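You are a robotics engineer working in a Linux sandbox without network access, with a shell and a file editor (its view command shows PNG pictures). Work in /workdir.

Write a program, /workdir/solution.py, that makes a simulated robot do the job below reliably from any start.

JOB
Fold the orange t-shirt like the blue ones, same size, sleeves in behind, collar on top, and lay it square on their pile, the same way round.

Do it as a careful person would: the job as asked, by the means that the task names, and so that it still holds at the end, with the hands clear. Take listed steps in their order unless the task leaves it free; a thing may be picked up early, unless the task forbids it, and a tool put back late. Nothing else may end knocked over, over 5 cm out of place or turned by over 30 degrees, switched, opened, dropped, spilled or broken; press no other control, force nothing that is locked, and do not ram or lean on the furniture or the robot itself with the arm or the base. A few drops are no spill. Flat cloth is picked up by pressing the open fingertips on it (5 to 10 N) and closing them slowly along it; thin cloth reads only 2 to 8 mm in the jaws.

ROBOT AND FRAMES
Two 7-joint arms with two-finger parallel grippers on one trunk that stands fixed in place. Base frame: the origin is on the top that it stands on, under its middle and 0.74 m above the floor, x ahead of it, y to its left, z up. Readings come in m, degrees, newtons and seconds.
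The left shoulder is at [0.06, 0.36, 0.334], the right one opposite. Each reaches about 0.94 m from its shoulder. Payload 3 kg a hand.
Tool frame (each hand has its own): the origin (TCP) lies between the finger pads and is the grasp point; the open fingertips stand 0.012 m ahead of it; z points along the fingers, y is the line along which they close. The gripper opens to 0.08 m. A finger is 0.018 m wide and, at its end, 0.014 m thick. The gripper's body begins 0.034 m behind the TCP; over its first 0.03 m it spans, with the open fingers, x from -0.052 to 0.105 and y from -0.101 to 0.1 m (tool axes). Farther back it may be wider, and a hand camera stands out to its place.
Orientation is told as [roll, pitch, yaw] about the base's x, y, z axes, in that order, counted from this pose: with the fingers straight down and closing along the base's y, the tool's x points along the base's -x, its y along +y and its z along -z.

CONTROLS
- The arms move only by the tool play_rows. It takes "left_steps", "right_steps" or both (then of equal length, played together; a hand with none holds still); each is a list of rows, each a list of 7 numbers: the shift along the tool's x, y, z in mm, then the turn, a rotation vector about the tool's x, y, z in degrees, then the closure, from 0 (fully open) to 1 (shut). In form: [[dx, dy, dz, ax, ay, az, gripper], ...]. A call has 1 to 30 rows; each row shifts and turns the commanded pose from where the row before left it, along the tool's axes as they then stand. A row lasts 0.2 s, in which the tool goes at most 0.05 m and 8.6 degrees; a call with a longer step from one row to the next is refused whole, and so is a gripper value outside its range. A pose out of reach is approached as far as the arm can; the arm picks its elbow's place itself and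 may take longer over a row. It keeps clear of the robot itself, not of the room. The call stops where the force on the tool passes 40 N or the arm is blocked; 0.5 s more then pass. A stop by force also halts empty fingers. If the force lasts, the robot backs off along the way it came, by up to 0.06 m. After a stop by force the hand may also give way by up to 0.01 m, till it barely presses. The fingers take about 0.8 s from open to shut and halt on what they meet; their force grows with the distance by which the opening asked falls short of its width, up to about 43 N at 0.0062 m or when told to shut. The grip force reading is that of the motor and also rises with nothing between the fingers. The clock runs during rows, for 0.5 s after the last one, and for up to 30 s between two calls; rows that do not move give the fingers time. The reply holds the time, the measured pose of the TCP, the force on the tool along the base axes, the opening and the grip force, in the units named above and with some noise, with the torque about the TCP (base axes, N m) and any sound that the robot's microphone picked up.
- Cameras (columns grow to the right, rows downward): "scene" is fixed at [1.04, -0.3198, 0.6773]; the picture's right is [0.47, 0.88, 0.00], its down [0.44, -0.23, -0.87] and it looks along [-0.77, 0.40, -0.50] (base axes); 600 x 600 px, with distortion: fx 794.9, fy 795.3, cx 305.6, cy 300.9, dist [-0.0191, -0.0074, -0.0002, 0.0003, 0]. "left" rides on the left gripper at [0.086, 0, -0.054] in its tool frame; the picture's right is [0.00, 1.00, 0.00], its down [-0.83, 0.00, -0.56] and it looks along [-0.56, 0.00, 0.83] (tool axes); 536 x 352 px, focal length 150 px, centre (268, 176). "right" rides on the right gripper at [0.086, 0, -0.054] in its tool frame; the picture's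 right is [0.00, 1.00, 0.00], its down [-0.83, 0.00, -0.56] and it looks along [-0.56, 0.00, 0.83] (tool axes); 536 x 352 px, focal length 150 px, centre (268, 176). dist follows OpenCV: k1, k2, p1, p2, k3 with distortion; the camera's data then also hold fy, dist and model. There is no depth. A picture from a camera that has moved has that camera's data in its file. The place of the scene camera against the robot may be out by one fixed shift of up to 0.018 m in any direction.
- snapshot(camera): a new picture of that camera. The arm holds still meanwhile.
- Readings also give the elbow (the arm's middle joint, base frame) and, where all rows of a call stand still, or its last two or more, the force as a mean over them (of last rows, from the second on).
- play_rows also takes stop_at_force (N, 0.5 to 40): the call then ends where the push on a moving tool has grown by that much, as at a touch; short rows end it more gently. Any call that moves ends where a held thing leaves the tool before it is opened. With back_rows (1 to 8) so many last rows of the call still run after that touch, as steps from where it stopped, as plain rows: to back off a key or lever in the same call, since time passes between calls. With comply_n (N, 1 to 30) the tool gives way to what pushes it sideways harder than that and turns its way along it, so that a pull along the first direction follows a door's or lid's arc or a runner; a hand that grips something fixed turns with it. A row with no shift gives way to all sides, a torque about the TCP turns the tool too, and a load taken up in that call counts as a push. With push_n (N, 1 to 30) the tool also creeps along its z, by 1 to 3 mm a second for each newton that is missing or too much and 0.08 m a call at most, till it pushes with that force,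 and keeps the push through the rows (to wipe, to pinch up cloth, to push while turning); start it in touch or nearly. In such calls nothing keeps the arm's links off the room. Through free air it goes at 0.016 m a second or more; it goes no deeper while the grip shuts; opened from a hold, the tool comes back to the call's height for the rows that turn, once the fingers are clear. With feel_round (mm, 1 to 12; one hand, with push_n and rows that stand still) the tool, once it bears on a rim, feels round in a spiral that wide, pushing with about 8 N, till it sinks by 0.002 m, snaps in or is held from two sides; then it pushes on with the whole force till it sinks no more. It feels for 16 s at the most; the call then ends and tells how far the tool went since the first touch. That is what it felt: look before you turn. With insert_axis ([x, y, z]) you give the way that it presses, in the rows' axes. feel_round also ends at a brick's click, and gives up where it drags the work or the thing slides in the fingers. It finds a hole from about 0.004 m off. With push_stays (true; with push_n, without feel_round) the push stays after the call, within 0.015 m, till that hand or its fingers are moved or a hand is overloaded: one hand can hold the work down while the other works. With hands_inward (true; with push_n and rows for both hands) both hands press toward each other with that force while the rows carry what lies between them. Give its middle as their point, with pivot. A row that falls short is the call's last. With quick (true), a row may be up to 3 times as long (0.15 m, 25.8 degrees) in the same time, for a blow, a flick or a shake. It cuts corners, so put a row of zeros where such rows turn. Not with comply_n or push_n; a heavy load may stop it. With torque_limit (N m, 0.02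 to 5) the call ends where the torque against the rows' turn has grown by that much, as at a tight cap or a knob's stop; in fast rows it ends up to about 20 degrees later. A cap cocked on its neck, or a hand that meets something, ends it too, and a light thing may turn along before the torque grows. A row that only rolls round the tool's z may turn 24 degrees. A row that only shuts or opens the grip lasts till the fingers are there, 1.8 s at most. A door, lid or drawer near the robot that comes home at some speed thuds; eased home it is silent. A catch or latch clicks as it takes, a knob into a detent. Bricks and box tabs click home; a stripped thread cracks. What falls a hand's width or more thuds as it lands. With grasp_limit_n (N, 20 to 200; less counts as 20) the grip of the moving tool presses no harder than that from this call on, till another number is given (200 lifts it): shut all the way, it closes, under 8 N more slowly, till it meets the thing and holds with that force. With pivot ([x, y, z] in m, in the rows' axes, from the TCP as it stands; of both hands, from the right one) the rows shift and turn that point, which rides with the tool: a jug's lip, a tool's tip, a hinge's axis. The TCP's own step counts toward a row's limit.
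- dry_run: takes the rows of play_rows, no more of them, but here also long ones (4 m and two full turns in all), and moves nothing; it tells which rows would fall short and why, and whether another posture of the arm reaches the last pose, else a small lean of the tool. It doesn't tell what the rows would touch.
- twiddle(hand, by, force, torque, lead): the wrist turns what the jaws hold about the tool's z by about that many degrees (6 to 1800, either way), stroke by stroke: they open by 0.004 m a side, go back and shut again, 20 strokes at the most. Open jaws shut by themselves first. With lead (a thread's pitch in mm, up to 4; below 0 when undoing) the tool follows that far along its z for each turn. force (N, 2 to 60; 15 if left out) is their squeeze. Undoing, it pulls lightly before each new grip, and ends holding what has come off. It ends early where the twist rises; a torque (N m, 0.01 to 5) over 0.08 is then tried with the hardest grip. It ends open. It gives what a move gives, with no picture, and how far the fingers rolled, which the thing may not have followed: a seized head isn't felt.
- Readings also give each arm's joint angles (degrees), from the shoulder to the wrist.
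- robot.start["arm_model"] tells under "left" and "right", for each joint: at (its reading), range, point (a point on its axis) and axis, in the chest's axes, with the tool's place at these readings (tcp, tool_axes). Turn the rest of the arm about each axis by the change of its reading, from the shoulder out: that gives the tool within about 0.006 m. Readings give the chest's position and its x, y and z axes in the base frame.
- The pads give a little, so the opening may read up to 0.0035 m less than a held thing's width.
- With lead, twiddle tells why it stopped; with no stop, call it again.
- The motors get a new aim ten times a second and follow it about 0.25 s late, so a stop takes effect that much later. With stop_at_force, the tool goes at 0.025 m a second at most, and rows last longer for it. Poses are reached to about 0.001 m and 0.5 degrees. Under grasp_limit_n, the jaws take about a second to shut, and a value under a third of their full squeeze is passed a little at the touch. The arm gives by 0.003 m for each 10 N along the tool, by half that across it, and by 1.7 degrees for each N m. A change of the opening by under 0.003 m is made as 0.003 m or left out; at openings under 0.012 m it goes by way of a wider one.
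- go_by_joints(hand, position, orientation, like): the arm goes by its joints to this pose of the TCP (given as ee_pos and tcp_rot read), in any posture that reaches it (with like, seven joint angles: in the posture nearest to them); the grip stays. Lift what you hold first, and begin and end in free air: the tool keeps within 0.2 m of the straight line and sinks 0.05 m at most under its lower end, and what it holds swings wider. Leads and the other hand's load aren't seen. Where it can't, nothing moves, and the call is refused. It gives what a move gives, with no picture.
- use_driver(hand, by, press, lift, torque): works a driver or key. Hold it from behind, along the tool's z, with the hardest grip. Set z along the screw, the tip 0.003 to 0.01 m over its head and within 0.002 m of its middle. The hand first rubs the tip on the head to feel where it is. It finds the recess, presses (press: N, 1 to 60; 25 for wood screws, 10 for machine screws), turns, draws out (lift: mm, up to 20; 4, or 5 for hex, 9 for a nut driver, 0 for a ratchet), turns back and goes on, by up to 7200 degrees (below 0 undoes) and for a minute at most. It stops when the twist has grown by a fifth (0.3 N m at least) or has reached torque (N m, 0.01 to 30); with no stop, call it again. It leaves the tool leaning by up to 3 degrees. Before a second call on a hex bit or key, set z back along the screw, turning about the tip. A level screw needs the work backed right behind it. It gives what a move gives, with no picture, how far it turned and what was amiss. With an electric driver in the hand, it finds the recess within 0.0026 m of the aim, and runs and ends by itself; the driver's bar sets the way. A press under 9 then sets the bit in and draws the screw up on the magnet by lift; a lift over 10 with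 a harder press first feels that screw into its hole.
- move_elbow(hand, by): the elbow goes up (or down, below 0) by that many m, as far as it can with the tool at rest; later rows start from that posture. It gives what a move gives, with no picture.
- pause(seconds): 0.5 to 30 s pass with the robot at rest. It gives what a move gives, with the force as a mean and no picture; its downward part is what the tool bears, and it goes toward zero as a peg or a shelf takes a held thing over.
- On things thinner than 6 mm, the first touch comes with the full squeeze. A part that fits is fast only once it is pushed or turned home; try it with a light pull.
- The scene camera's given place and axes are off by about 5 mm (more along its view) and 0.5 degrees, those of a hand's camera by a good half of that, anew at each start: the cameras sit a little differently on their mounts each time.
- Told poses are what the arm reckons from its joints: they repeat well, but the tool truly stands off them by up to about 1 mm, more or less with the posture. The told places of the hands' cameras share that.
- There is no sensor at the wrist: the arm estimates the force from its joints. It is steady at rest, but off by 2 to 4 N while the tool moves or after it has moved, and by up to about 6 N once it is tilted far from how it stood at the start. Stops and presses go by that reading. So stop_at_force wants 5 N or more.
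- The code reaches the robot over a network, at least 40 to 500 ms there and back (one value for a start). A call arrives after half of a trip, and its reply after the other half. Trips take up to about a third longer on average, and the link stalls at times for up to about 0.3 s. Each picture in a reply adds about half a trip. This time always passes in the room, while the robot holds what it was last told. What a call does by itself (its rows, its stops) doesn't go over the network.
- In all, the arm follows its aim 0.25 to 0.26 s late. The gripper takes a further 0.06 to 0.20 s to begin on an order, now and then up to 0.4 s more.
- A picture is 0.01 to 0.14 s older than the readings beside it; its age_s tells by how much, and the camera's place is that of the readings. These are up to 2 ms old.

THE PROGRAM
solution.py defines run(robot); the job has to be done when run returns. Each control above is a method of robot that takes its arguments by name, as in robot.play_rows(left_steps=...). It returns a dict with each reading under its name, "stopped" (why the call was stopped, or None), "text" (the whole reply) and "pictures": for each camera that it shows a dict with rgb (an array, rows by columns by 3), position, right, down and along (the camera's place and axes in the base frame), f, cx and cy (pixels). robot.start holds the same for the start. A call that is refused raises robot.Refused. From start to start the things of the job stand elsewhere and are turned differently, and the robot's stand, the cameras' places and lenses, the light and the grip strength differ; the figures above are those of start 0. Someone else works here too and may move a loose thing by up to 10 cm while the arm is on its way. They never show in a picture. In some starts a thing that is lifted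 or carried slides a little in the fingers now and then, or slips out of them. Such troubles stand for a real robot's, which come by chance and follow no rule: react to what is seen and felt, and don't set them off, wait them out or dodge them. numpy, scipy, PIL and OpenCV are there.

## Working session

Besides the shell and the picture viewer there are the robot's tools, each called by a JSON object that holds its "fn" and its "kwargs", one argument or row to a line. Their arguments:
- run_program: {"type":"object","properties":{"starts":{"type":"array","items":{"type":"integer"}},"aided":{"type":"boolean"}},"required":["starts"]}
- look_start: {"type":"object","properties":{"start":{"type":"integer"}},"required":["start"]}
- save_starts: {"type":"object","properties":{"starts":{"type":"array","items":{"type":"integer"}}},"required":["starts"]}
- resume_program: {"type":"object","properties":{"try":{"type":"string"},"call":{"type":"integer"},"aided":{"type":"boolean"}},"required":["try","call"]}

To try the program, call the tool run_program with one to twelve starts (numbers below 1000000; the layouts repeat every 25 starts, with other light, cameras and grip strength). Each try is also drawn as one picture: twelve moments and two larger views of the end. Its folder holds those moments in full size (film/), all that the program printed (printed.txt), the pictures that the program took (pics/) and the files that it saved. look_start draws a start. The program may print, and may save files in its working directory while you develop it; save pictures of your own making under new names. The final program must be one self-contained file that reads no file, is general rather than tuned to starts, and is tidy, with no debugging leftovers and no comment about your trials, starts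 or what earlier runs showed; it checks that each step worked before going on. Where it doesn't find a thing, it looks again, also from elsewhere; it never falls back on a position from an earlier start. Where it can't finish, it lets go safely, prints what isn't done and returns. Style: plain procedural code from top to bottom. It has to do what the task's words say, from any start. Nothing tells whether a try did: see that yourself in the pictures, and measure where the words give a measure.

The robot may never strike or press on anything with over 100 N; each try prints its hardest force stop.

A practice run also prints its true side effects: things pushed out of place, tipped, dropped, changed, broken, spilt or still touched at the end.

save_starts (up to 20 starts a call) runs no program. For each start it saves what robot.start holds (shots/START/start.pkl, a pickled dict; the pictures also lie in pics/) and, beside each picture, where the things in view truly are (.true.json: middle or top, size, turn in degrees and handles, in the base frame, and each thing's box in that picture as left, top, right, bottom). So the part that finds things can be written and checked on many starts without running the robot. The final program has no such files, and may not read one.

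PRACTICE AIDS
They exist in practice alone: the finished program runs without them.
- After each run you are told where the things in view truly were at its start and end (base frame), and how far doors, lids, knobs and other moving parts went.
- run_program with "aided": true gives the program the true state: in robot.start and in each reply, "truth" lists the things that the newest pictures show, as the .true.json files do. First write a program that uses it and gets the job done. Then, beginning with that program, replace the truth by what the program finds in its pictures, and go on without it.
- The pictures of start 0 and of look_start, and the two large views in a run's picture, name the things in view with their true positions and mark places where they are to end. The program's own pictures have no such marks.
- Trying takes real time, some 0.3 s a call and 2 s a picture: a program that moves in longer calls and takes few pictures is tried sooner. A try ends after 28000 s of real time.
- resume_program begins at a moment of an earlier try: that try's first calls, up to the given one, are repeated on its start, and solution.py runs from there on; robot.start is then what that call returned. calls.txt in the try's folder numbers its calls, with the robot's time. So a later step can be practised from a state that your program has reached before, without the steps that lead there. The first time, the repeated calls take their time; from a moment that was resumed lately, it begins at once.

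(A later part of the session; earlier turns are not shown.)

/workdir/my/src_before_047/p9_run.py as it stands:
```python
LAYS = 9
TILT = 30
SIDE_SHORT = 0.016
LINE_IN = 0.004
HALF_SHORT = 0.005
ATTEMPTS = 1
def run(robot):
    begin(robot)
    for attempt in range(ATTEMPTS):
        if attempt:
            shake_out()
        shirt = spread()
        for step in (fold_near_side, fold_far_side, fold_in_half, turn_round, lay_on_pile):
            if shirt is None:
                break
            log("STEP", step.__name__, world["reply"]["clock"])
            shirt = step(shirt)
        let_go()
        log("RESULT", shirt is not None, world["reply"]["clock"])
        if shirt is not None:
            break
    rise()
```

```bash
cd /workdir; cat src/p2_move.py src/p3_spread.py
```

```text
# ---------------------------------------------------------------- moving the arms
# A pose is [x, y, z, yaw, lean toward x, lean toward y, closure]; a stage holds a pose for one or both hands.

def on_table(along, across):
    """Base coordinates of a place along the table from the robot, and across it from the front edge."""
    return place(world["table"], np.stack([across, along], -1))


def closure(opening):
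    return 1 - opening / 0.08


def axes(pose):
    lean = Rotation.from_rotvec([-pose[5], pose[4], 0], degrees=True)
    return (lean * Rotation.from_euler("z", pose[3], degrees=True)).as_matrix() @ DOWN


def take_measured_pose(hand):
    turn = Rotation.from_euler("xyz", world["reply"][hand + "_tcp_rot"], degrees=True)
    up = turn.apply([0, 0, 1])
    lean = unit(heading(up)) * np.degrees(np.arccos(min(up[2], 1.0)))
    yaw = heading((Rotation.from_rotvec([lean[1], -lean[0], 0], degrees=True) * turn).apply([1, 0, 0]))
    world[hand] = np.r_[world["reply"][hand + "_ee_pos"], wrap(yaw, world[hand][3]), lean, world[hand][6]]


def arm_line(hand, pose):
    """Hand, flange, wrist and elbow of an arm that keeps its elbow up."""
    fingers = axes(pose)[:, 2]
    flange = pose[:3] - 0.207 * fingers - SHOULDER[hand]
    out = np.r_[unit(heading(flange)), 0]
    offset = out - (out @ fingers) * fingers
    wrist = flange - 0.088 * offset / np.linalg.norm(offset)
    span = np.linalg.norm(wrist)
    bend = np.arccos(np.clip((0.3266 ** 2 + span ** 2 - 0.3928 ** 2) / (2 * 0.3266 * span), -1, 1))
    tilt = np.arctan2(wrist @ out, wrist[2]) - bend
    elbow = 0.3266 * (np.sin(tilt) * out + [0, 0, np.cos(tilt)])
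    return SHOULDER[hand] + np.array([flange + 0.03 * fingers, flange, wrist, elbow])


def behind(elbow):
    """How far the left elbow stands behind its shoulder, toward the wall."""
    return (elbow - SHOULDER["left"])[:2] @ unit(world["table"][2])


def room(hand, pose):
    """How far the arm is from being folded up or stretched, and the left elbow from the wall behind it."""
    wrist, elbow = arm_line(hand, pose)[2:]
    span = np.linalg.norm(wrist - SHOULDER[hand])
    return min(span - 0.25, 0.70 - span, 0.09 - behind(elbow) if hand == "left" else 1)


def between_arms(stage):
    """The least distance between the middle lines of both arms, less what the thick forearms need more."""
    lines = [arm_line(hand, stage[hand]) for hand in HANDS]
    left, right = (np.vstack([line[:2], np.linspace(line[2], line[3], 9)]) for line in lines)
    more = np.r_[0, 0, np.full(9, FOREARM)]
    return np.min(np.linalg.norm(left[:, None] - right, axis=-1) - more[:, None] - more)


def lowest(pose, opening=0.055):
    """The lowest height of the TCP at which neither fingers nor hand bear on the table or the pile."""
    tips = [(x, y, 0.012) for x in (-0.009, 0.009) for y in np.linspace(-1, 1, 5) * (opening / 2 + 0.016)]
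    parts = np.vstack([tips, UNDERSIDE]) @ axes(pose).T
    over_pile = off_pile(pose[:2] + parts[:, :2]) < 0.012 if "pile" in world else 0
    return np.max(PILE_TOP * over_pile - parts[:, 2]) + 0.0015


def reaching(hand, xy, z, yaw, grip=1, lean=(0, 0)):
    """The pose at this place, clear of the pile, that leans no more than the arm needs."""
    out = np.asarray(xy) - SHOULDER[hand][:2]
    way = unit(heading(out)) * (1 if np.linalg.norm(out) < 0.6 else -1)
    poses = [np.r_[xy, z, yaw, lean + more * way, grip] for more in range(0, 52, 2)]
    pose = next((pose for pose in poses if room(hand, pose) >= 0), max(poses, key=lambda pose: room(hand, pose)))
    return changed(pose, z=max(z, lowest(pose) + 0.006))


def eased(stage):
    """The stage with the hands leaning no more than it takes to reach and to keep the arms apart."""
    start = {hand: reaching(hand, pose[:2], pose[2], pose[3], pose[6], pose[4:6]) for hand, pose in stage.items()}
    if len(stage) == 1 or between_arms(start) > APART:
        return start

    def leaning(leans):
        return {hand: np.r_[pose[:4], lean, pose[6]] for hand, lean in zip(HANDS, leans.reshape(2, 2)) for pose in [start[hand]]}

    def faults(leans):
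        poses = leaning(leans)
        lacking = [APART + 0.003 - between_arms(poses)] + [-room(hand, pose) for hand, pose in poses.items()]
        lacking += [lowest(pose) + 0.003 - pose[2] for pose in poses.values()]
        return np.r_[(leans - np.r_[stage["left"][4:6], stage["right"][4:6]]) / 30, 300 * np.maximum(lacking, 0)]

    poses = leaning(optimize.least_squares(faults, np.r_[start["left"][4:6], start["right"][4:6]], x_scale=10, max_nfev=25).x)
    return {hand: changed(pose, z=max(pose[2], lowest(pose) + 0.002)) for hand, pose in poses.items()}


def changed(pose, xy=None, z=None, grip=None, turn=0):
    return np.r_[pose[:2] if xy is None else xy, pose[2] if z is None else z, pose[3] + turn, pose[4:6],
                 pose[6] if grip is None else grip]


def as_rows(path):
    steps = {}
    for hand in path[0]:
        poses = [world[hand]] + [stage[hand] for stage in path]
        steps[hand + "_steps"] = [
            np.r_[1000 * axes(old).T @ (new - old)[:3], Rotation.from_matrix(axes(old).T @ axes(new)).as_rotvec(degrees=True),
                  np.clip(new[6], 0, 1)].tolist() for old, new in zip(poses, poses[1:])]
    return steps


def divide(stages, step):
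    """The stages cut into rows."""
    now = {hand: world[hand] for hand in HANDS if any(hand in stage for stage in stages)}
    path = []
    for stage in stages:
        change = {hand: stage.get(hand, now[hand]) - now[hand] for hand in now}
        count = max(max(np.linalg.norm(c[:3]) / step, (abs(c[3]) + np.linalg.norm(c[4:6])) / 8.41) for c in change.values())
        count = max(1, int(np.ceil(count)))
        path += [{hand: now[hand] + change[hand] * (k + 1) / count for hand in now} for k in range(count)]
        now = path[-1]
    return path


def in_reach(stages):
    path = divide(stages, 0.2)
    path = path[(len(path) - 1) % 2::2] if len(path) > 30 else path
    try:
        text = world["robot"].dry_run(**as_rows(path[:30]))["text"]
    except world["robot"].Refused:
        return False
    log("dry", text[:230])  # DEBUG
    return "fall short" not in text


def safe_rows(path):
    """How many of these rows may be played in one go: only a few while the left elbow is near the wall.

    An elbow that has swung toward the wall is first raised back over its arm.
    """
    if "left" not in path[0]:
        return len(path)
    back = np.array([behind(arm_line("left", stage["left"])[3]) for stage in [world] + path])
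    near = np.flatnonzero(back > 0.04)
    if not len(near) or near[0] > 3:
        return near[0] - 1 if len(near) else len(path)
    if behind(world["reply"]["left_elbow"]) > max(0.1, back[0] + 0.02):
        world["reply"] = world["robot"].move_elbow(hand="left", by=0.2)
        log("ELBOW", world["reply"]["left_elbow"], world["reply"]["left_joint angles"])  # DEBUG
    count = int((0.18 - behind(world["reply"]["left_elbow"])) / 0.03)
    return min(len(path), max(count, int(back[1] < back[0] + 0.002)))


def move(stages, step=0.045):
    """Go through the stages in straight lines, as nearly as the arms can; tell whether the last was reached."""
    path, shortfalls = divide(stages, step), 0
    while path:
        count = safe_rows(path[:30])
        if count == 0:
            log("ABORT for elbow")  # DEBUG
            return False
        reply = world["reply"] = world["robot"].play_rows(**as_rows(path[:count]))
        world.update(path[count - 1])
        log("move t", reply["clock"], *[(h[0], reply[h + "_ee_pos"], np.round(world[h][3:6]).tolist(), reply[h + "_wrist_force"], reply[h + "_opening"]) for h in path[0]], "elb %.2f/%.2f" % (reply["left_elbow"][1] - reply["left_elbow"][0], 0.3 + 1.414 * behind(arm_line("left", world["left"])[3])), "j", *[np.round(reply[h + "_joint angles"]).astype(int)[[0, 1, 2, 6]].tolist() for h in HANDS], "ap %.3f" % between_arms(world), [l for l in reply["text"].split("\n") if not l.startswith(("left_", "right_", "chest", "clock", "left joints", "right joints", "hardest", "stops so"))])  # DEBUG
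        astray = max(np.linalg.norm(reply[hand + "_ee_pos"] - world[hand][:3]) for hand in path[0])
        if reply["stopped"] or "out of reach" in reply["text"] or astray > 0.012:
            for hand in path[0]:
                take_measured_pose(hand)
            misses = [max(np.linalg.norm((stage[hand] - world[hand])[:3]) for hand in stage) for stage in path[:count]]
            path, shortfalls = divide(path[np.argmin(misses) + 1:], 0.048), shortfalls + 1
            only_short = "out of reach" in reply["text"] and "leant" not in reply["text"]
            if not only_short or shortfalls > 8 or min(misses) > (0.028 if path else 0.012):
                log("ABORT")  # DEBUG
                return False
        else:
            path = path[count:]
    return True


def rise(height=0.12):
    low = [hand for hand in HANDS if world[hand][2] < height]
    if low:
        move([{hand: raised(hand, world[hand], height) for hand in low}])


def photo(hand):
    picture = dict(world["robot"].snapshot(camera=hand)["pictures"][hand])
    picture["opening"] = world["reply"][hand + "_opening"]
    world["n"] = world.get("n", 0) + 1  # DEBUG
    pickle.dump({"pic": picture, "table": world["table"], "pile": world.get("pile")}, open("v%03d_%s_%s.pkl" % (world["n"], hand, world.get("tag", "")), "wb"))  # DEBUG
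    log("photo", world["n"], hand, world.get("tag", ""))  # DEBUG
    return picture


def scene(tag):  # DEBUG
    world["n"] = world.get("n", 0) + 1  # DEBUG
    pickle.dump({"pic": dict(world["robot"].snapshot(camera="scene")["pictures"]["scene"])}, open("v%03d_scene_%s.pkl" % (world["n"], tag), "wb"))  # DEBUG
# DEBUG
# DEBUG
def step_aside(hand):
    """Take the hand out of the other's way and view, by its joints where its shoulder has become twisted."""
    along, across, turn, mirror = (0.84, 0.22, 225, -1) if hand == "left" else (0.2, -0.38, 45, 1)
    pose = np.r_[on_table(along, across), 0.33, world["table"][2] - turn, 0, 0, 0]
    if np.linalg.norm((pose - world[hand])[:3]) > 0.01:
        move([{hand: pose}])
    if twisted(hand):
        shoulder = mirror * heading(pose[:2] - SHOULDER[hand][:2])
        try:
            world["reply"] = world["robot"].go_by_joints(
                hand=hand, position=pose[:3].tolist(), orientation=[0, 0, pose[3]],
                like=[shoulder, 25, 0, 90, 0, 65, shoulder - mirror * pose[3]])
            take_measured_pose(hand)
        except world["robot"].Refused:
            log("REFUSED")  # DEBUG
        log("UNWIND", hand, world["reply"]["clock"], world["reply"][hand + "_joint angles"], world["reply"]["stopped"])  # DEBUG


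def twisted(hand):
    return abs(world["reply"][hand + "_joint angles"][2]) > 55


def look(hand, xy, height):
    """A picture from this height straight above xy, or from as near to that as the arm gets."""
    other = "left" if hand == "right" else "right"
    rise()
    step_aside(other)
    if twisted(hand):
        step_aside(hand)
    yaw = world["table"][2] - (0 if hand == "right" else 225)
    for share in np.linspace(0, 1, 11):
        spot = xy + share * (on_table(0.3, 0.15) - xy)
        pose = np.r_[spot + 0.062 * unit(yaw), height - 0.08, yaw, 20 * unit(yaw), 0]
        if room(hand, pose) >= 0 and between_arms({hand: pose, other: world[other]}) > APART:
            break
    move([{hand: pose}])
    return photo(hand)


def look_at_pile():
    """Find the pile anew; tell whether it was found."""
    spots = [world["pile"]["frame"][:2]] if "pile" in world else []
    for spot in spots + [on_table(along, 0.25) for along in (0.55, 0.7, 0.4)]:
        for _ in range(2):
            picture = look("left", spot, 0.4)
            pile = find_pile(picture)
            if pile and np.linalg.norm(pile["frame"][:2] - spot) < 0.08:
                world["pile"] = pile
                log("pile", pile["frame"], pile["length"], pile["width"])  # DEBUG
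                return True
            rgb, seen = redraw(picture, PILE_TOP)
            blue = largest(is_blue(rgb) & seen)
            if area(blue) < 0.003:
                break
            spot = GRID[blue].mean(0)
    return False


def look_at_shirt(spot, height=0.5, thickness=0.004):
    """The shirt seen whole from above: first from over spot, then from elsewhere; None if it is not found."""
    for spot in [spot] + [on_table(along, 0.22) for along in (0.3, 0.5, 0.15)]:
        for _ in range(2):
            shirt = find_shirt(look("right", spot, height), surface(GRID) + thickness)
            if shirt is None:
                break
            if shirt["whole"]:
                return shirt
            spot, height = GRID[shirt["mask"]].mean(0), 0.53
    return None


# ---------------------------------------------------------------- touching the cloth

def touch_poses(hand, spots, yaw, opening, leans=(0, 10, -10, 20), turns=(0, 20, -20), tilt=(0, 0)):
    """The poses, best first, in which both fingertips would bear on the table or both on top of the pile."""
    found = []
    for (rank, xy), turn, lean in itertools.product(enumerate(spots), turns, leans):
        pose = np.r_[xy, 0, yaw + turn, lean * unit(yaw + turn) + tilt, closure(opening)]
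        pose[2] = lowest(pose, opening)
        on_top = off_pile(xy + np.outer([1, -1], unit(yaw + turn + 90)) * (opening / 2 + 0.007)).max() < -0.008
        gaping = pose[2] - PILE_TOP * on_top > 0.017 + 0.0008 * np.linalg.norm(tilt)
        if gaping or local(world["table"], xy)[0] < 0.008 or np.linalg.norm(xy) < 0.08:
            continue
        if min(room(hand, pose), room(hand, changed(pose, z=pose[2] + 0.04))) > -0.004:
            found.append((rank + abs(turn) / 15 + abs(lean) / 12, pose))
    return [pose for _, pose in sorted(found, key=lambda entry: entry[0])]


def raised(hand, pose, z):
    return reaching(hand, pose[:2], z, pose[3], pose[6], pose[4:6])


def come_over(options):
    """Bring the hands over the first of their touch poses that the arms can reach together, and give these."""
    pairs = sorted(itertools.product(*(enumerate(poses) for poses in options.values())), key=lambda pair: sum(k for k, _ in pair))
    pairs = (dict(zip(options, (pose for _, pose in pair))) for pair in pairs[:2000])
    pairs = list(itertools.islice((pair for pair in pairs if len(pair) == 1 or between_arms(pair) > APART), 12))
    if not pairs:
        return None
    rise()
    for hand in HANDS:
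        if hand not in options or twisted(hand):
            step_aside(hand)
    high = eased({hand: changed(pose, z=0.17) for hand, pose in pairs[0].items()})
    for hand in HANDS[::-1]:
        if hand in high:
            move([{hand: high[hand]}])
    for low in pairs:
        over = eased({hand: changed(pose, z=pose[2] + 0.09) for hand, pose in low.items()})
        if in_reach([over, low]):
            return low if move([over]) else None
    return None


def press(low, force, thickness):
    """Sink in small steps till each hand bears on the cloth with this force or is at its lowest."""
    move([{hand: changed(pose, z=pose[2] + thickness + above) for hand, pose in low.items()} for above in (0.035, 0.02, 0.01)])
    free = {hand: world["reply"][hand + "_wrist_force"][2] for hand in low}
    left_to_go = {hand: world["reply"][hand + "_ee_pos"][2] - pose[2] for hand, pose in low.items()}
    sink = {hand: left_to_go[hand] - thickness for hand in low}
    while sink:
        move([{hand: changed(world[hand], z=world[hand][2] - by) for hand, by in sink.items()}], step=0.005)
        left_to_go = {hand: left_to_go[hand] - by for hand, by in sink.items()}
        sink = {hand: min(0.002, rest) for hand, rest in left_to_go.items()
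                if rest > 0.0005 and world["reply"][hand + "_wrist_force"][2] - free[hand] < force}
        if world["reply"]["stopped"]:
            sink = {hand: by for hand, by in sink.items() if hand + " hand" not in world["reply"]["text"]}


def holding(hands):
    return all(world["reply"][hand + "_opening"] > 0.0009 for hand in hands)


def let_go(opening=0.05):
    shut = [hand for hand in HANDS if world[hand][6] > closure(opening)]
    if shut:
        move([{hand: changed(world[hand], grip=closure(opening)) for hand in shut}])


def still_there(shirt, low):
    """Whether the hands over their spots see the cloth as it was seen before."""
    for hand, pose in low.items():
        rgb, seen = redraw(photo(hand), surface(GRID) + 0.006)
        near = seen & (np.linalg.norm(GRID - pose[:2], axis=-1) < 0.045)
        now, before = is_orange(rgb) & near, shirt["mask"] & near
        log("still there", hand, float((now & before).sum() / max(1, (now | before).sum())))  # DEBUG
        if (now & before).sum() < 0.5 * (now | before).sum():
            return False
    return True


def pinch(low, force=4.0, thickness=0.003):
    """Pick up the cloth under the hands; a hand that gets none tries once more, harder. Tell whether all hold it."""
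    for _ in range(2):
        press(low, force, thickness)
        for _ in range(3):
            if move([{hand: changed(world[hand], grip=1) for hand in low}]):
                break
            move([{hand: changed(world[hand], z=world[hand][2] + 0.001, grip=closure(0.03)) for hand in low}])
        low = {hand: changed(pose, z=pose[2] - 0.001) for hand, pose in low.items()
               if not holding([hand]) or world["reply"][hand + "_opening"] > 0.025}
        if not low:
            return True
        force += 3
        log("MISSED", *low)  # DEBUG
    let_go()
    return False


def slide(low, stages, thickness):
    """Press the open hands on the cloth and push it through the stages, at the height where they bear on it."""
    press(low, 3.0, thickness)
    move([{hand: changed(pose, z=world[hand][2]) for hand, pose in stage.items()} for stage in stages], step=0.02)


def both(middle, along, gap, z, splay=(0, 0), tilt=0):
    """A stage with the shut hands gap apart round middle; along is the heading from the right to the left."""
    way, lean = unit(along), tilt * unit(along - 90)
    return eased({"left": np.r_[middle + gap / 2 * way, z, along - 180, lean + splay[0] * way, 1],
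                  "right": np.r_[middle - gap / 2 * way, z, along, lean - splay[1] * way, 1]})


def carry(frame, gap, way, splay=(0, 0), step=0.035, tilt=0):
    """Take both hands along a way of points (a, z) on the axis of a frame, the left hand on the frame's right."""
    points = np.vstack([along_path(way, step - 0.001), way[-1]])[1:]
    return move([both(place(frame, (a, 0)), frame[2] - 90, gap, z, splay, tilt) for a, z in points])
# ---------------------------------------------------------------- spreading the shirt

def free_lane(reach, across):
    """How far along the table a thing may lie that reaches so far toward the pile at these places across it."""
    along = np.arange(0.1, 0.33 + reach, 0.005)
    blocked = off_pile(on_table(*np.meshgrid(along, across))).min(0) <= 0
    return along[np.argmax(blocked)] - reach if blocked.any() else 0.33


def hands_for(first, second):
    """The two places as (right hand's, left hand's), or None if the arms would have to cross."""
    for right, left in ((first, second), (second, first)):
        if 8 < heading(left - right) < 165 and np.linalg.norm(left - right) > 0.2:
            return right, left
    return None


def choose_corners(shirt, flat, last):
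    """Pairs of corners to lift the shirt by, best first, each with its kind of hold; last is the hold before."""
    rim, across = outline(shirt["mask"]), world["table"][2]
    choices = []
    if flat is not None:
        ab = local(flat, rim)
        hem = {side: rim[np.argmax(side * ab[:, 1] - ab[:, 0])] for side in (1, -1)}
        facing = flat[2] if shirt["print"] is not None else flat[2] + 180
        if abs(wrap(facing - across)) < 45:
            side = 1 if abs(wrap(flat[2] - across)) < 90 else -1
            choices.append((3, hem[side], rim[np.argmax(side * ab[:, 1] + 0.6 * ab[:, 0])], "side"))
        choices.append((2, hem[1], hem[-1], "hem"))
    for first, second in itertools.combinations(corners(shirt["mask"]), 2):
        just_held = np.sum(local(world["table"], [first, second])[:, 0] < 0.1) if last == "tips" else 0
        score = hem_score(shirt, first, second) - 0.3 * (just_held > 0)
        if score > (0.5 if last else 0.66) and area(shirt["mask"]) > (0.04 if last else 0.05):
            choices.append((1 + score, first, second, "hem"))
        choices.append((np.linalg.norm(second - first) - 0.2 * (just_held > 1), first, second, "tips"))
    choices.sort(key=lambda choice: -choice[0])
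    log("choices", *[np.r_[c[0], c[1], c[2]] for c in choices[:3]])  # DEBUG
    return [(*hands_for(first, second), hold) for _, first, second, hold in choices if hands_for(first, second)]


def corner_poses(shirt, right, left, inset):
    options = {}
    for hand, corner, other in (("left", left, right), ("right", right, left)):
        spots = [pinch_spot(shirt["mask"], corner, other, inset + more) for more in (0, 0.01, 0.02)]
        options[hand] = touch_poses(hand, spots, heading(left - right) - 180 * (hand == "left"), 0.055)
    return options


def push_into_the_open(shirt):
    """Slide the shirt toward the place where both hands get at it best."""
    depth = depth_in(shirt["mask"]) - 1 * (off_pile(GRID) < 0.06)
    spot = GRID[np.unravel_index(np.argmax(depth), depth.shape)]
    shift = on_table(free_lane(0.18, (0.05, 0.15, 0.25)), 0.17) - GRID[shirt["mask"]].mean(0)
    shift *= min(1, 0.12 / np.linalg.norm(shift))
    low = come_over({"right": touch_poses("right", [spot], 90, 0.06, (0,))})
    if low:
        slide(low, [{"right": changed(low["right"], spot + shift)}], 0.016)


def stretch(middle, along, gap, z):
    """Draw the hands apart till the cloth between them is just taut; give their distance."""
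    def pull():
        return (np.array(world["reply"]["right_wrist_force"]) - world["reply"]["left_wrist_force"])[:2] @ unit(along)

    slack = np.clip(pull(), -2, 2)
    while gap < 0.5 and holding(HANDS):
        gap += 0.016
        if not move([both(middle, along, gap, z)]):
            break
        log("pull", gap, pull() - slack)  # DEBUG
        if pull() - slack > 6:
            return gap - 0.008
    return gap


def lay_out(hold):
    """Lift what the hands hold, pull it taut and trail it across the table to the front edge.

    Held by two tips, the shirt only needs to show its lower end, which is laid beside the pile.
    """
    across = world["table"][2]
    gap = max(0.2, np.linalg.norm((world["left"] - world["right"])[:2]) - 0.005)
    middle, high = on_table(0.27, 0.2), 0.5
    rise(0.13)
    move([both(middle, across - 90, gap, high)])
    gap = stretch(middle, across - 90, gap, high)
    scene("hang")  # DEBUG
    if hold == "tips" and gap < 0.36:
        lane = max(free_lane(0.21, (0.1, 0.15, 0.2, 0.25)), gap / 2 + 0.02)
        way = [(0.31, 0.47), (0.28, 0.4), (0.15, 0.27), (0.05, 0.19), (0.075, 0.13), (0.07, 0.07)]
    else:
        lane = max(free_lane(0.26, (0.3, 0.35, 0.4)), 0.295, gap / 2 + 0.13)
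        way = [(0.48, 0.455), (0.445, 0.4), (0.255, 0.215), (0.036, 0.021)]
    frame = np.r_[on_table(lane, 0), across]
    log("lane", float(lane), hold, gap)  # DEBUG
    start = np.linspace(np.r_[middle, high], np.r_[place(frame, (way[0][0], 0)), way[0][1]], 9)
    move([both(point[:2], across - 90, gap, point[2]) for point in start[1:]])
    scene("start")  # DEBUG
    carry(frame, gap, way)
    let_go()


def spread():
    """Lay the shirt flat on its front with the hem at the table's edge; give what is seen and its frame."""
    last, inset, pushed = None, 0.021, False
    for _ in range(10):
        world["tag"] = "spread"  # DEBUG
        shirt = look_at_shirt(on_table(0.29, 0.23))
        if shirt is None:
            return None
        frame, agreed = fit_flat(shirt["mask"])
        log("shirt", area(shirt["mask"]), shirt["print"], frame, float(agreed))  # DEBUG
        flat = frame if agreed > 0.8 else None
        face_down = shirt["print"] is None and abs(wrap(frame[2] - world["table"][2])) < 20
        if face_down and agreed > 0.74 and area(shirt["mask"]) > 0.102:
            near, near_agreed = fit_flat(shirt["mask"], [frame[2]], (-1,))
            log("near half", near, float(near_agreed))  # DEBUG
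            if near_agreed > 0.88:
                world["collar"] = near[2]
                return dict(shirt, frame=near)
        if world.get("lays", 0) >= LAYS: return None  # DEBUG
        for right, left, hold in choose_corners(shirt, flat, last)[:5 if pushed else 1]:
            low = come_over(corner_poses(shirt, right, left, inset))
            log("spots", right, left, hold, low)  # DEBUG
            if low:
                break
        else:
            push_into_the_open(shirt)
            pushed = True
            continue
        world["tag"] = "raw_hover"  # DEBUG
        if not still_there(shirt, low):
            continue
        if pinch(low):
            lay_out(hold)
            last, inset, pushed = hold, 0.021, False
            world["lays"] = world.get("lays", 0) + 1  # DEBUG
        else:
            inset += 0.01
    return None
```

```bash
cd /workdir; cat src/p4_fold.py src/p9_run.py; cat src/build.sh; ls dev my runs | head -150
```

```text
# ---------------------------------------------------------------- folding

def sleeve_spots(mask, frame, side):
    """Places to pinch the end of a sleeve, best first."""
    rim = local(frame, outline(mask))
    tip, spots = np.max(side * rim[rim[:, 0] > 0.18, 1]), []
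    for inset, share in sorted(itertools.product((0.02, 0.035, 0.05, 0.065), (0.5, 0.25, 0.8)), key=lambda p: p[0] + abs(p[1] - 0.5) / 9):
        b = side * (tip - inset)
        spots.append((np.interp(share, (0, 1), span(mask, frame, b, 0.23, 0.42)), b))
    log("sleeve", side, float(tip), np.array(spots[0]))  # DEBUG
    return [place(frame, spot) for spot in spots if np.isfinite(spot).all()]


def hem_spots(mask, frame, side):
    """Places to pinch a corner of the hem, best first."""
    spots = []
    for inset in (0.013, 0.023, 0.033):
        b = side * (side_at(mask, frame, 0.035, side) - inset)
        spots.append((span(mask, frame, b - side * 0.015, -0.04, 0.1)[0] + 0.025, b))
    return [place(frame, spot) for spot in spots if np.isfinite(spot).all()]


def fold_beside(hand, frame, side):
    """How far from the shirt's middle this hand sees the fold of what it holds."""
    rgb, seen = redraw(photo(hand), 0.022)
    ab = local(frame, GRID[ndimage.binary_opening(is_orange(rgb) & seen, iterations=2)])
    beside = np.abs(ab[:, 0] - local(frame, world[hand][:2])[0]) < 0.03
    return np.max(side * ab[beside, 1], initial=0)


def turn_over(spots, lines, frame, side):
    """Pinch at each hand's spots and turn that cloth onto the back, till its fold lies at b = side * that hand's line."""
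    yaws = {"left": frame[2] - 180, "right": frame[2]}
    low = come_over({hand: touch_poses(hand, spots[hand], yaws[hand], 0.04, turns=(0, 20, -20, -45, -70, -90)) for hand in spots})
    log("side", side, lines, low)  # DEBUG
    if low is None or not pinch(low):
        return False
    inward = -side * unit(frame[2] - 90)
    radius = {hand: max(0.02, side * local(frame, pose[:2])[1] - lines[hand] - SIDE_SHORT) for hand, pose in low.items()}
    move([{hand: reaching(hand, pose[:2] + radius[hand] * (1 - np.cos(np.pi * share)) * inward,
                          pose[2] + share * (0.045 - pose[2]) + 0.7 * radius[hand] * np.sin(np.pi * share),
                          pose[3] + share * (yaws[hand] - pose[3]))
           for hand, pose in low.items()} for share in np.linspace(0.1, 1, 10)])
    for hand in low:
        for _ in range(3):
            world["tag"] = "raw_fold"  # DEBUG
            more = min(2 * (fold_beside(hand, frame, side) - lines[hand]), 0.06 + side * local(frame, world[hand][:2])[1])
            log("more", hand, float(more), local(frame, world[hand][:2]))  # DEBUG
            if more < 0.014:
                break
            move([{hand: reaching(hand, world[hand][:2] + more * inward, 0.045, yaws[hand])}], step=0.02)
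    move([{hand: reaching(hand, world[hand][:2], 0.024, yaws[hand]) for hand in low}])
    held = holding(low)
    let_go(0.04)
    return held


def draw_to(frame, goal):
    """Slide the shirt with both hands on a folded side till its frame lies at goal."""
    def arrived(pose):
        return changed(pose, place(goal, local(frame, pose[:2])), turn=goal[2] - frame[2])

    options, b = {}, 0.04 if local(frame, goal[:2])[1] > 0.02 else -0.035
    for hand, places, yaw in (("left", (0.26, 0.28, 0.24), frame[2] - 180), ("right", (0.065, 0.05), frame[2])):
        poses = touch_poses(hand, [place(frame, (a, b)) for a in places], yaw, 0.04, (0, 10, -10, 20, -20), (0,))
        options[hand] = [pose for pose in poses if min(room(hand, p) for p in np.linspace(pose, arrived(pose), 7)) >= 0]
    low = come_over(options)
    log("draw", low)  # DEBUG
    if low:
        slide(low, [{hand: arrived(pose) for hand, pose in low.items()}], 0.008)


def fold_near_side(shirt):
    """Fold the side toward the robot's middle with both hands, then draw the shirt in so that its far side lies open."""
    mask, frame, line = shirt["mask"], shirt["frame"], world["pile"]["width"] / 2 - 0.005
    spots = {"left": sleeve_spots(mask, frame, -1), "right": hem_spots(mask, frame, -1)}
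    if not turn_over(spots, {"left": line + 0.002, "right": line - 0.003}, frame, -1):
        return None
    world["tag"] = "first"  # DEBUG
    look_at_shirt(place(frame, (0.21, 0)), 0.45)  # DEBUG
    lane = np.clip(free_lane(0.25, np.arange(0.02, 0.4, 0.04)), 0.165, 0.19)
    goal = np.r_[on_table(lane, 0.025), world["table"][2]]
    for _ in range(3):
        draw_to(frame, goal)
        world["tag"] = "near"  # DEBUG
        shirt = look_at_shirt(place(goal, (0.21, 0)), 0.45)
        if shirt is None:
            return None
        frame, agreed = fit_flat(shirt["mask"], [goal[2]], (1,))
        edge = np.array([side_at(shirt["mask"], frame, a, -1) for a in (0.04, 0.12, 0.2, 0.28, 0.36)])
        off = local(goal, place(frame, [(0, 0), (0.33, 0)])) - [(0, 0), (0.33, 0)]
        log("near edge", edge, frame, float(agreed), "lane", float(lane), "off", off)  # DEBUG
        if np.abs(off[:, 0]).max() < 0.02 and np.abs(off[:, 1]).max() < 0.03:
            break
    return dict(shirt, frame=frame) if agreed > 0.75 and np.all(np.abs(edge - line) < 0.025) else None


def fold_far_side(shirt):
    """Fold the other side with the right hand: first the hem's corner, then the sleeve."""
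    frame, width = shirt["frame"], world["pile"]["width"]
    near = [np.mean([side_at(shirt["mask"], frame, a, -1) for a in places]) for places in ((0.04, 0.08), (0.24, 0.3))]
    lines = np.clip(width - np.array([0.025, 0.016]) - near, width / 2 - 0.022, width / 2)
    for spots, line in zip((hem_spots, sleeve_spots), lines):
        if not turn_over({"right": spots(shirt["mask"], frame, 1)}, {"right": line}, frame, 1):
            return None
        world["tag"] = "strip" if spots is sleeve_spots else "corner"  # DEBUG
        shirt = look_at_shirt(place(frame, (0.21, 0)), 0.45, 0.008)
        if shirt is None:
            return None
    log("edges", np.array([[side_at(shirt["mask"], frame, a, s) for a in (0.04, 0.12, 0.2, 0.28, 0.36)] for s in (-1, 1)]))  # DEBUG
    return squared(shirt, frame[2], 0.41, 0.05)


def squared(shirt, toward, length, leeway):
    """The shirt with the frame of its middle, if it is a rectangle of the pile's width and this length; else None."""
    frame, long, wide = box(shirt["mask"], toward)
    out = beyond(frame, long, wide, outline(shirt["mask"]))
    log("box", frame, long, wide, "out", out.max(), "in", out.min(), np.array(bounds(shirt["mask"], frame[2])[1:]))  # DEBUG
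    if abs(long - length) > leeway or abs(wide - world["pile"]["width"]) > 0.035 or out.max() > 0.03:
        return None
    world["collar"] = frame[2]
    return dict(shirt, frame=frame)


def end_poses(shirt, inset, opening):
    """Touch poses for both hands, level with each other, on the corners at the end away from the collar."""
    mask, frame = shirt["mask"], shirt["frame"]
    end = np.nanmax([span(mask, frame, b, -0.26, 0)[0] for b in (-0.055, 0, 0.055)])
    sides = np.array([side * side_at(mask, frame, end + 0.03, side) for side in (1, -1)])
    spots = np.c_[[end + inset] * 2, sides.mean() + np.array([1, -1]) * max(0.067, np.ptp(sides) / 2 - 0.022)]
    spots[:, 0] += max(0, 0.01 - local(world["table"], place(frame, spots))[:, 0].min())
    yaw = wrap(2 * (frame[2] - 90), 90) / 2
    spots = sorted(place(frame, spots), key=lambda spot: -spot @ unit(yaw))
    leans, tilt = (-6, -3, -9, 0, -12, -15, 6, -18), -2.5 * unit(frame[2])
    return {hand: touch_poses(hand, [spot, spot - 0.008 * unit(way)], way, opening, leans, (0,), tilt)
            for hand, spot, way in zip(HANDS, spots, (yaw - 180, yaw))}


def grasp_frame():
    """The frame between the hands, with the left one on its right, their distance and their outward leans."""
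    line = (world["left"] - world["right"])[:2]
    splay = world["left"][4:6] @ unit(heading(line)), -world["right"][4:6] @ unit(heading(line))
    return np.r_[(world["left"] + world["right"])[:2] / 2, heading(line) + 90], np.linalg.norm(line), splay


def move_out(strip):
    """Slide the strip away from the robot's stand, to where both hands can work beside each other."""
    goal = np.r_[on_table(np.clip(free_lane(0.12, np.arange(0.02, 0.46, 0.04)), 0.2, 0.235), 0.025), world["table"][2]]
    for _ in range(2):
        frame = np.r_[place(strip["frame"], (-LENGTH / 2, 0)), strip["frame"][2]]
        log("out", local(goal, frame[:2]), frame[2])  # DEBUG
        if local(goal, frame[:2])[1] > -0.02:
            break
        draw_to(frame, goal)
        world["tag"] = "out"  # DEBUG
        strip = look_at_shirt(place(goal, (0.21, 0)), 0.45, 0.008)
        strip = strip and squared(strip, goal[2], 0.41, 0.05)
        if strip is None:
            break
    return strip


def under_hands(frame, height):
    """The cloth below the two holding hands, each side of the frame's axis as the hand on that side sees it."""
    b = local(frame, GRID)[..., 1]
    halves = [is_orange(rgb) & seen & (np.abs(b - side * 0.085) <= 0.085)
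              for hand, side in zip(HANDS, (1, -1)) for rgb, seen in [redraw(photo(hand), height)]]
    return ndimage.binary_opening(halves[0] | halves[1], iterations=2)


def fold_in_half(strip):
    """Lift the hem, look where that has drawn the collar, and lay the hem just short of it, with a square crease."""
    low = come_over(end_poses(strip, 0.003, 0.05))
    log("half", low)  # DEBUG
    if low is None or not pinch(low, 8.0, 0.004):
        return None
    hem, gap, splay = grasp_frame()
    carry(hem, gap, [(0, 0.02), (-0.025, 0.1), (-0.06, 0.2)], splay)
    world["tag"] = "up"  # DEBUG
    lying = under_hands(hem, 0.008)
    if not holding(HANDS) or area(lying) < 0.02:
        carry(hem, gap, [(-0.06, 0.2), (0.05, 0.06)], splay)
        return None
    top = follow_collar(strip, lying)
    log("top", local(hem, top[:2]), top[2] - hem[2])  # DEBUG
    way = [(local(top, hem[:2])[0] - 0.06, 0.2), (-0.22, 0.185), (-0.13, 0.115), (-0.075, 0.065)]
    carry(top, gap, way, splay, 0.03)
    ends, skew = np.full(2, -0.075), 0.0
    for _ in range(2):
        world["tag"] = "loop"  # DEBUG
        loop = under_hands(top, 0.015)
        crease = np.nan_to_num([span(loop, top, b, -0.32, -0.1)[0] for b in (0.06, -0.06)], nan=-0.23)
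        wanted = min(CREASE - world["pile"]["length"], np.min(crease + (-0.022 - ends) / 2))
        more = np.clip(1.7 * (max(wanted, crease.max()) - crease), 0, -0.015 - ends)
        log("crease", crease, ends, more)  # DEBUG
        ends += more
        skew = np.degrees((ends[0] - ends[1]) / gap)
        move([both(place(top, (ends.mean(), 0)), top[2] - 90 + skew, gap, 0.065, splay)], step=0.02)
    move([both(place(top, (ends.mean(), 0)), top[2] - 90 + skew, gap, 0.035, splay)], step=0.02)
    let_go(0.04)
    world["tag"] = "packet"  # DEBUG
    packet = look_at_shirt(place(top, (-0.11, 0)), 0.38, 0.015)
    if packet: log("final crease", np.array([span(packet["mask"], top, b, -0.32, -0.1)[0] for b in (0.06, -0.06)]))  # DEBUG
    return packet and squared(packet, top[2], world["pile"]["length"] - 0.025, 0.025)


def turn_round(packet):
    """Turn the packet on the table till its folded end lies away from the front edge."""
    lanes = np.arange(0.23, 0.155, -0.005)
    lane = next((lane for lane in lanes if off_pile(on_table(lane, 0.15)) > 0.155), lanes[-1])
    goal = np.r_[on_table(lane, 0.15), world["table"][2] - 182]
    for _ in range(3):
        turn = 1.03 * (goal[2] - packet["frame"][2])
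        low = come_over({"right": touch_poses("right", [packet["frame"][:2]], 120 - turn / 2, 0.08, (0,))})
        if low is None:
            return None
        slide(low, [{"right": changed(low["right"], goal[:2], turn=by)} for by in (0, turn)], 0.016)
        world["collar"] = goal[2]
        world["tag"] = "turned"  # DEBUG
        packet = look_at_shirt(goal[:2], 0.38, 0.015)
        packet = packet and squared(packet, goal[2], world["pile"]["length"] - 0.025, 0.025)
        if packet is None or abs(packet["frame"][2] - goal[2]) < 10:
            return packet
    return None


def lay_on_pile(packet):
    """Lift the packet by its folded end and trail it over the pile from the collar end, so that it turns face up."""
    world["tag"] = "pile"  # DEBUG
    if not look_at_pile():
        return None
    low = come_over(end_poses(packet, 0.007, 0.06))
    log("stack", low)  # DEBUG
    if low is None or not pinch(low, 6.0, 0.008):
        return None
    fold, gap, splay = grasp_frame()
    gap += 0.004
    carry(fold, gap, [(0, 0.02), (0, 0.08), (-0.04, 0.17), (-0.06, 0.28)], splay, 0.045)
    pile = world["pile"]["frame"].copy()
    pile[2] = world["collar"] = wrap(pile[2], world["table"][2])
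    start, goal = np.r_[grasp_frame()[0], 0], np.r_[place(pile, (-0.04, 0)), pile[2], TILT]
    if move([both(frame[:2], frame[2] - 90, gap, 0.32, splay, frame[3]) for frame in np.linspace(start, goal, 9)]):
        for reach in np.arange(0.13, 0.075, -0.01):
            way = np.array([(-0.04, 0.275), (reach - 0.005, 0.255), (reach, 0.225), (min(reach - 0.01, 0.095), 0.18),
                            (-0.05, 0.055), (-0.087, 0.03)]) + [0, PILE_TOP]
            if in_reach([both(place(pile, (a, 0)), pile[2] - 90, gap, z, splay, TILT) for a, z in way[1:4]]):
                break
        log("reach", float(reach))  # DEBUG
        carry(pile, gap, way, splay, tilt=TILT)
    let_go(0.04)
    return packet if lies_neatly() else None


def lies_neatly():
    """Whether the shirt lies square on the pile and has its size, with the print up and in the middle."""
    pile = world["pile"]
    world["tag"] = "end"  # DEBUG
    shirt = find_shirt(look("left", pile["frame"][:2], 0.4), PILE_TOP + 0.008)
    if shirt is None or shirt["print"] is None:
        return False
    rim, size = outline(shirt["mask"]), np.array([pile["length"], pile["width"]])
    ab = local(pile["frame"], rim)
    proud = np.r_[ab.max(0), -ab.min(0)] - np.tile(size, 2) / 2
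    frame, length, width = box(shirt["mask"], pile["frame"][2])
    log("END proud", proud, "box", local(pile["frame"], frame[:2]), frame[2] - pile["frame"][2], length, width, "out", beyond(frame, length, width, rim).max(), "print", local(frame, shirt["print"]))  # DEBUG
    return (proud.max() < 0.017 and proud.min() > -0.023 and np.abs([length, width] - size).max() < 0.024
            and beyond(frame, length, width, rim).max() < 0.015 and abs(local(frame, shirt["print"])[1]) < 0.025)


def shake_out():
    """Lift the shirt by its collar end, so that its folds fall open, and put it down on the table."""
    world["tag"] = "shake"  # DEBUG
    shirt = look_at_shirt(on_table(0.29, 0.23), thickness=0.01)
    if shirt is None:
        return
    frame = bounds(shirt["mask"], world["collar"])[0]
    neck = span(shirt["mask"], frame, 0, 0, 0.3)[1]
    spots = [place(frame, (neck - inset, 0)) for inset in (0.01, 0.02, 0.035, 0.05, 0.08)]
    for hand, yaw in (("right", 110), ("left", -70)):
        low = come_over({hand: touch_poses(hand, spots, wrap(2 * frame[2], 2 * yaw) / 2, 0.04)})
        if low and pinch(low, 4.0, 0.008):
            lane = free_lane(0.15, (0.1, 0.2, 0.3))
            way = [(low[hand][:2], 0.3), (on_table(0.3, 0.2), 0.55)]
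            way += [(on_table(lane, across), z) for across, z in ((0.3, 0.47), (0.27, 0.4), (0.14, 0.27), (0.05, 0.18), (0.07, 0.07))]
            move([{hand: reaching(hand, xy, z, low[hand][3])} for xy, z in way])
            let_go()
            return


def look_at_table():
    """Find the table's front edge, first from where the hands are, then from above it; tell whether it was found."""
    for hand, lift in (("left", 0), ("right", 0), ("right", 0.08), ("right", 0.08)):
        if lift:
            move([{hand: changed(world[hand], z=world[hand][2] + lift)}])
        rough = find_table(photo(hand))
        if rough is not None:
            world["table"] = rough
            fine = find_table(look("right", on_table(0.29, 0.23), 0.5))
            world["table"] = rough if fine is None else fine
            log("table", rough, world["table"])  # DEBUG
            return True
    return False


def fold_and_stack():
    """One go at the whole job; give what is left undone, or None."""
    shirt = spread()
    if shirt is None:
        return "the orange shirt could not be spread out"
    for step, undone in ((fold_near_side, "its first side is not folded in"),
                         (fold_far_side, "its second side is not folded in"),
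                         (move_out, "it is not folded in half"),
                         (fold_in_half, "it is not folded in half"),
                         (turn_round, "it is folded, but not on the pile"),
                         (lay_on_pile, "it does not lie neatly on the pile")):
        log("STEP", step.__name__, world["reply"]["clock"])  # DEBUG
        shirt = step(shirt)
        if shirt is None:
            return undone
    return None


def run(robot):
    world.clear()
    world.update(robot=robot, reply=robot.start, collar=0.0)
    world["table"] = np.r_[0.388 * unit(-45), 135]  # DEBUG
    for hand, yaw in zip(HANDS, (-90, 90)):
        world[hand] = np.r_[0, 0, 0, yaw, 0, 0, 0]
        take_measured_pose(hand)
    if not (look_at_table() and look_at_pile()):
        print("Not done: the table or the pile of blue shirts was not found.")
        return
    for attempt in range(ATTEMPTS):
        if attempt:
            shake_out()
        undone = fold_and_stack()
        let_go()
        log("RESULT", undone, world["reply"]["clock"])  # DEBUG
        if undone is None:
            break
    rise()
    print(f"Not done: {undone}." if undone else "The shirt lies folded on the pile.")


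LAYS = 9
TILT = 30
SIDE_SHORT = 0.012
CREASE = 0.01
ATTEMPTS = 1
#!/bin/bash
cd /workdir/src; cat p0_head.py p1_see.py p2_move.py p3_spread.py $(ls p4*.py p5*.py 2>/dev/null) ${1:-p9_run.py} > ../solution.py; python3 -m py_compile ../solution.py && wc -l ../solution.py
dev:
ab.py
brief.sh
close.py
col.py
dodge.py
e1.py
e10.py
e11.py
e12.py
e13.py
e14.py
e15.py
e16.py
e17.py
e18.py
e19.py
e2.py
e20.py
e21.py
e22.py
e3.py
e4.py
e5.py
e6.py
e7.py
e8.py
e9.py
ed.py
elb.sh
fr.py
ik.py
jh.py
layouts.py
lib0.py
lib1.py
mk.py
mv.sh
off.py
place.py
seq.py
sheet.py
show.py
slip.py
sum.py
viz.py
x9.sh

my:
a.png
b.png
op1res.png
s28a.png
scenes1.png
scenes2.png
src_before_044
src_before_047
t1.py
t2.py
t3.py
t4.py
t5.py
t6.py

runs:
002_start1
004_start0
005_start0
006_start0
007_start1
007_start12
007_start16
007_start18
007_start2
007_start21
007_start4
007_start7
008_start10
008_start13
008_start14
008_start2
008_start4
008_start7
009_start10
009_start13
009_start15
009_start7
010_start7
011_start7
012_start7
013_start7
014_start13
014_start7
015_start7
016_start7
017_start7
018_start7
019_start7
020_start7
021_start7
022_start7
023_start7
024_start7
025_start7
026_start7
027_start7
028_start0
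028_start1
028_start10
028_start12
028_start15
028_start16
028_start17
028_start18
028_start22
028_start4
028_start7
028_start8
029_start10
029_start13
029_start14
029_start15
029_start17
029_start7
030_start0
030_start1
030_start12
030_start18
030_start4
030_start8
031_start0
031_start1
031_start12
031_start4
031_start6
031_start7
032_start0
032_start1
032_start12
032_start18
032_start4
032_start6
033_start12
034_start12
035_start12
036_start12
037_start11
038_start11
039_start11
040_start27
```

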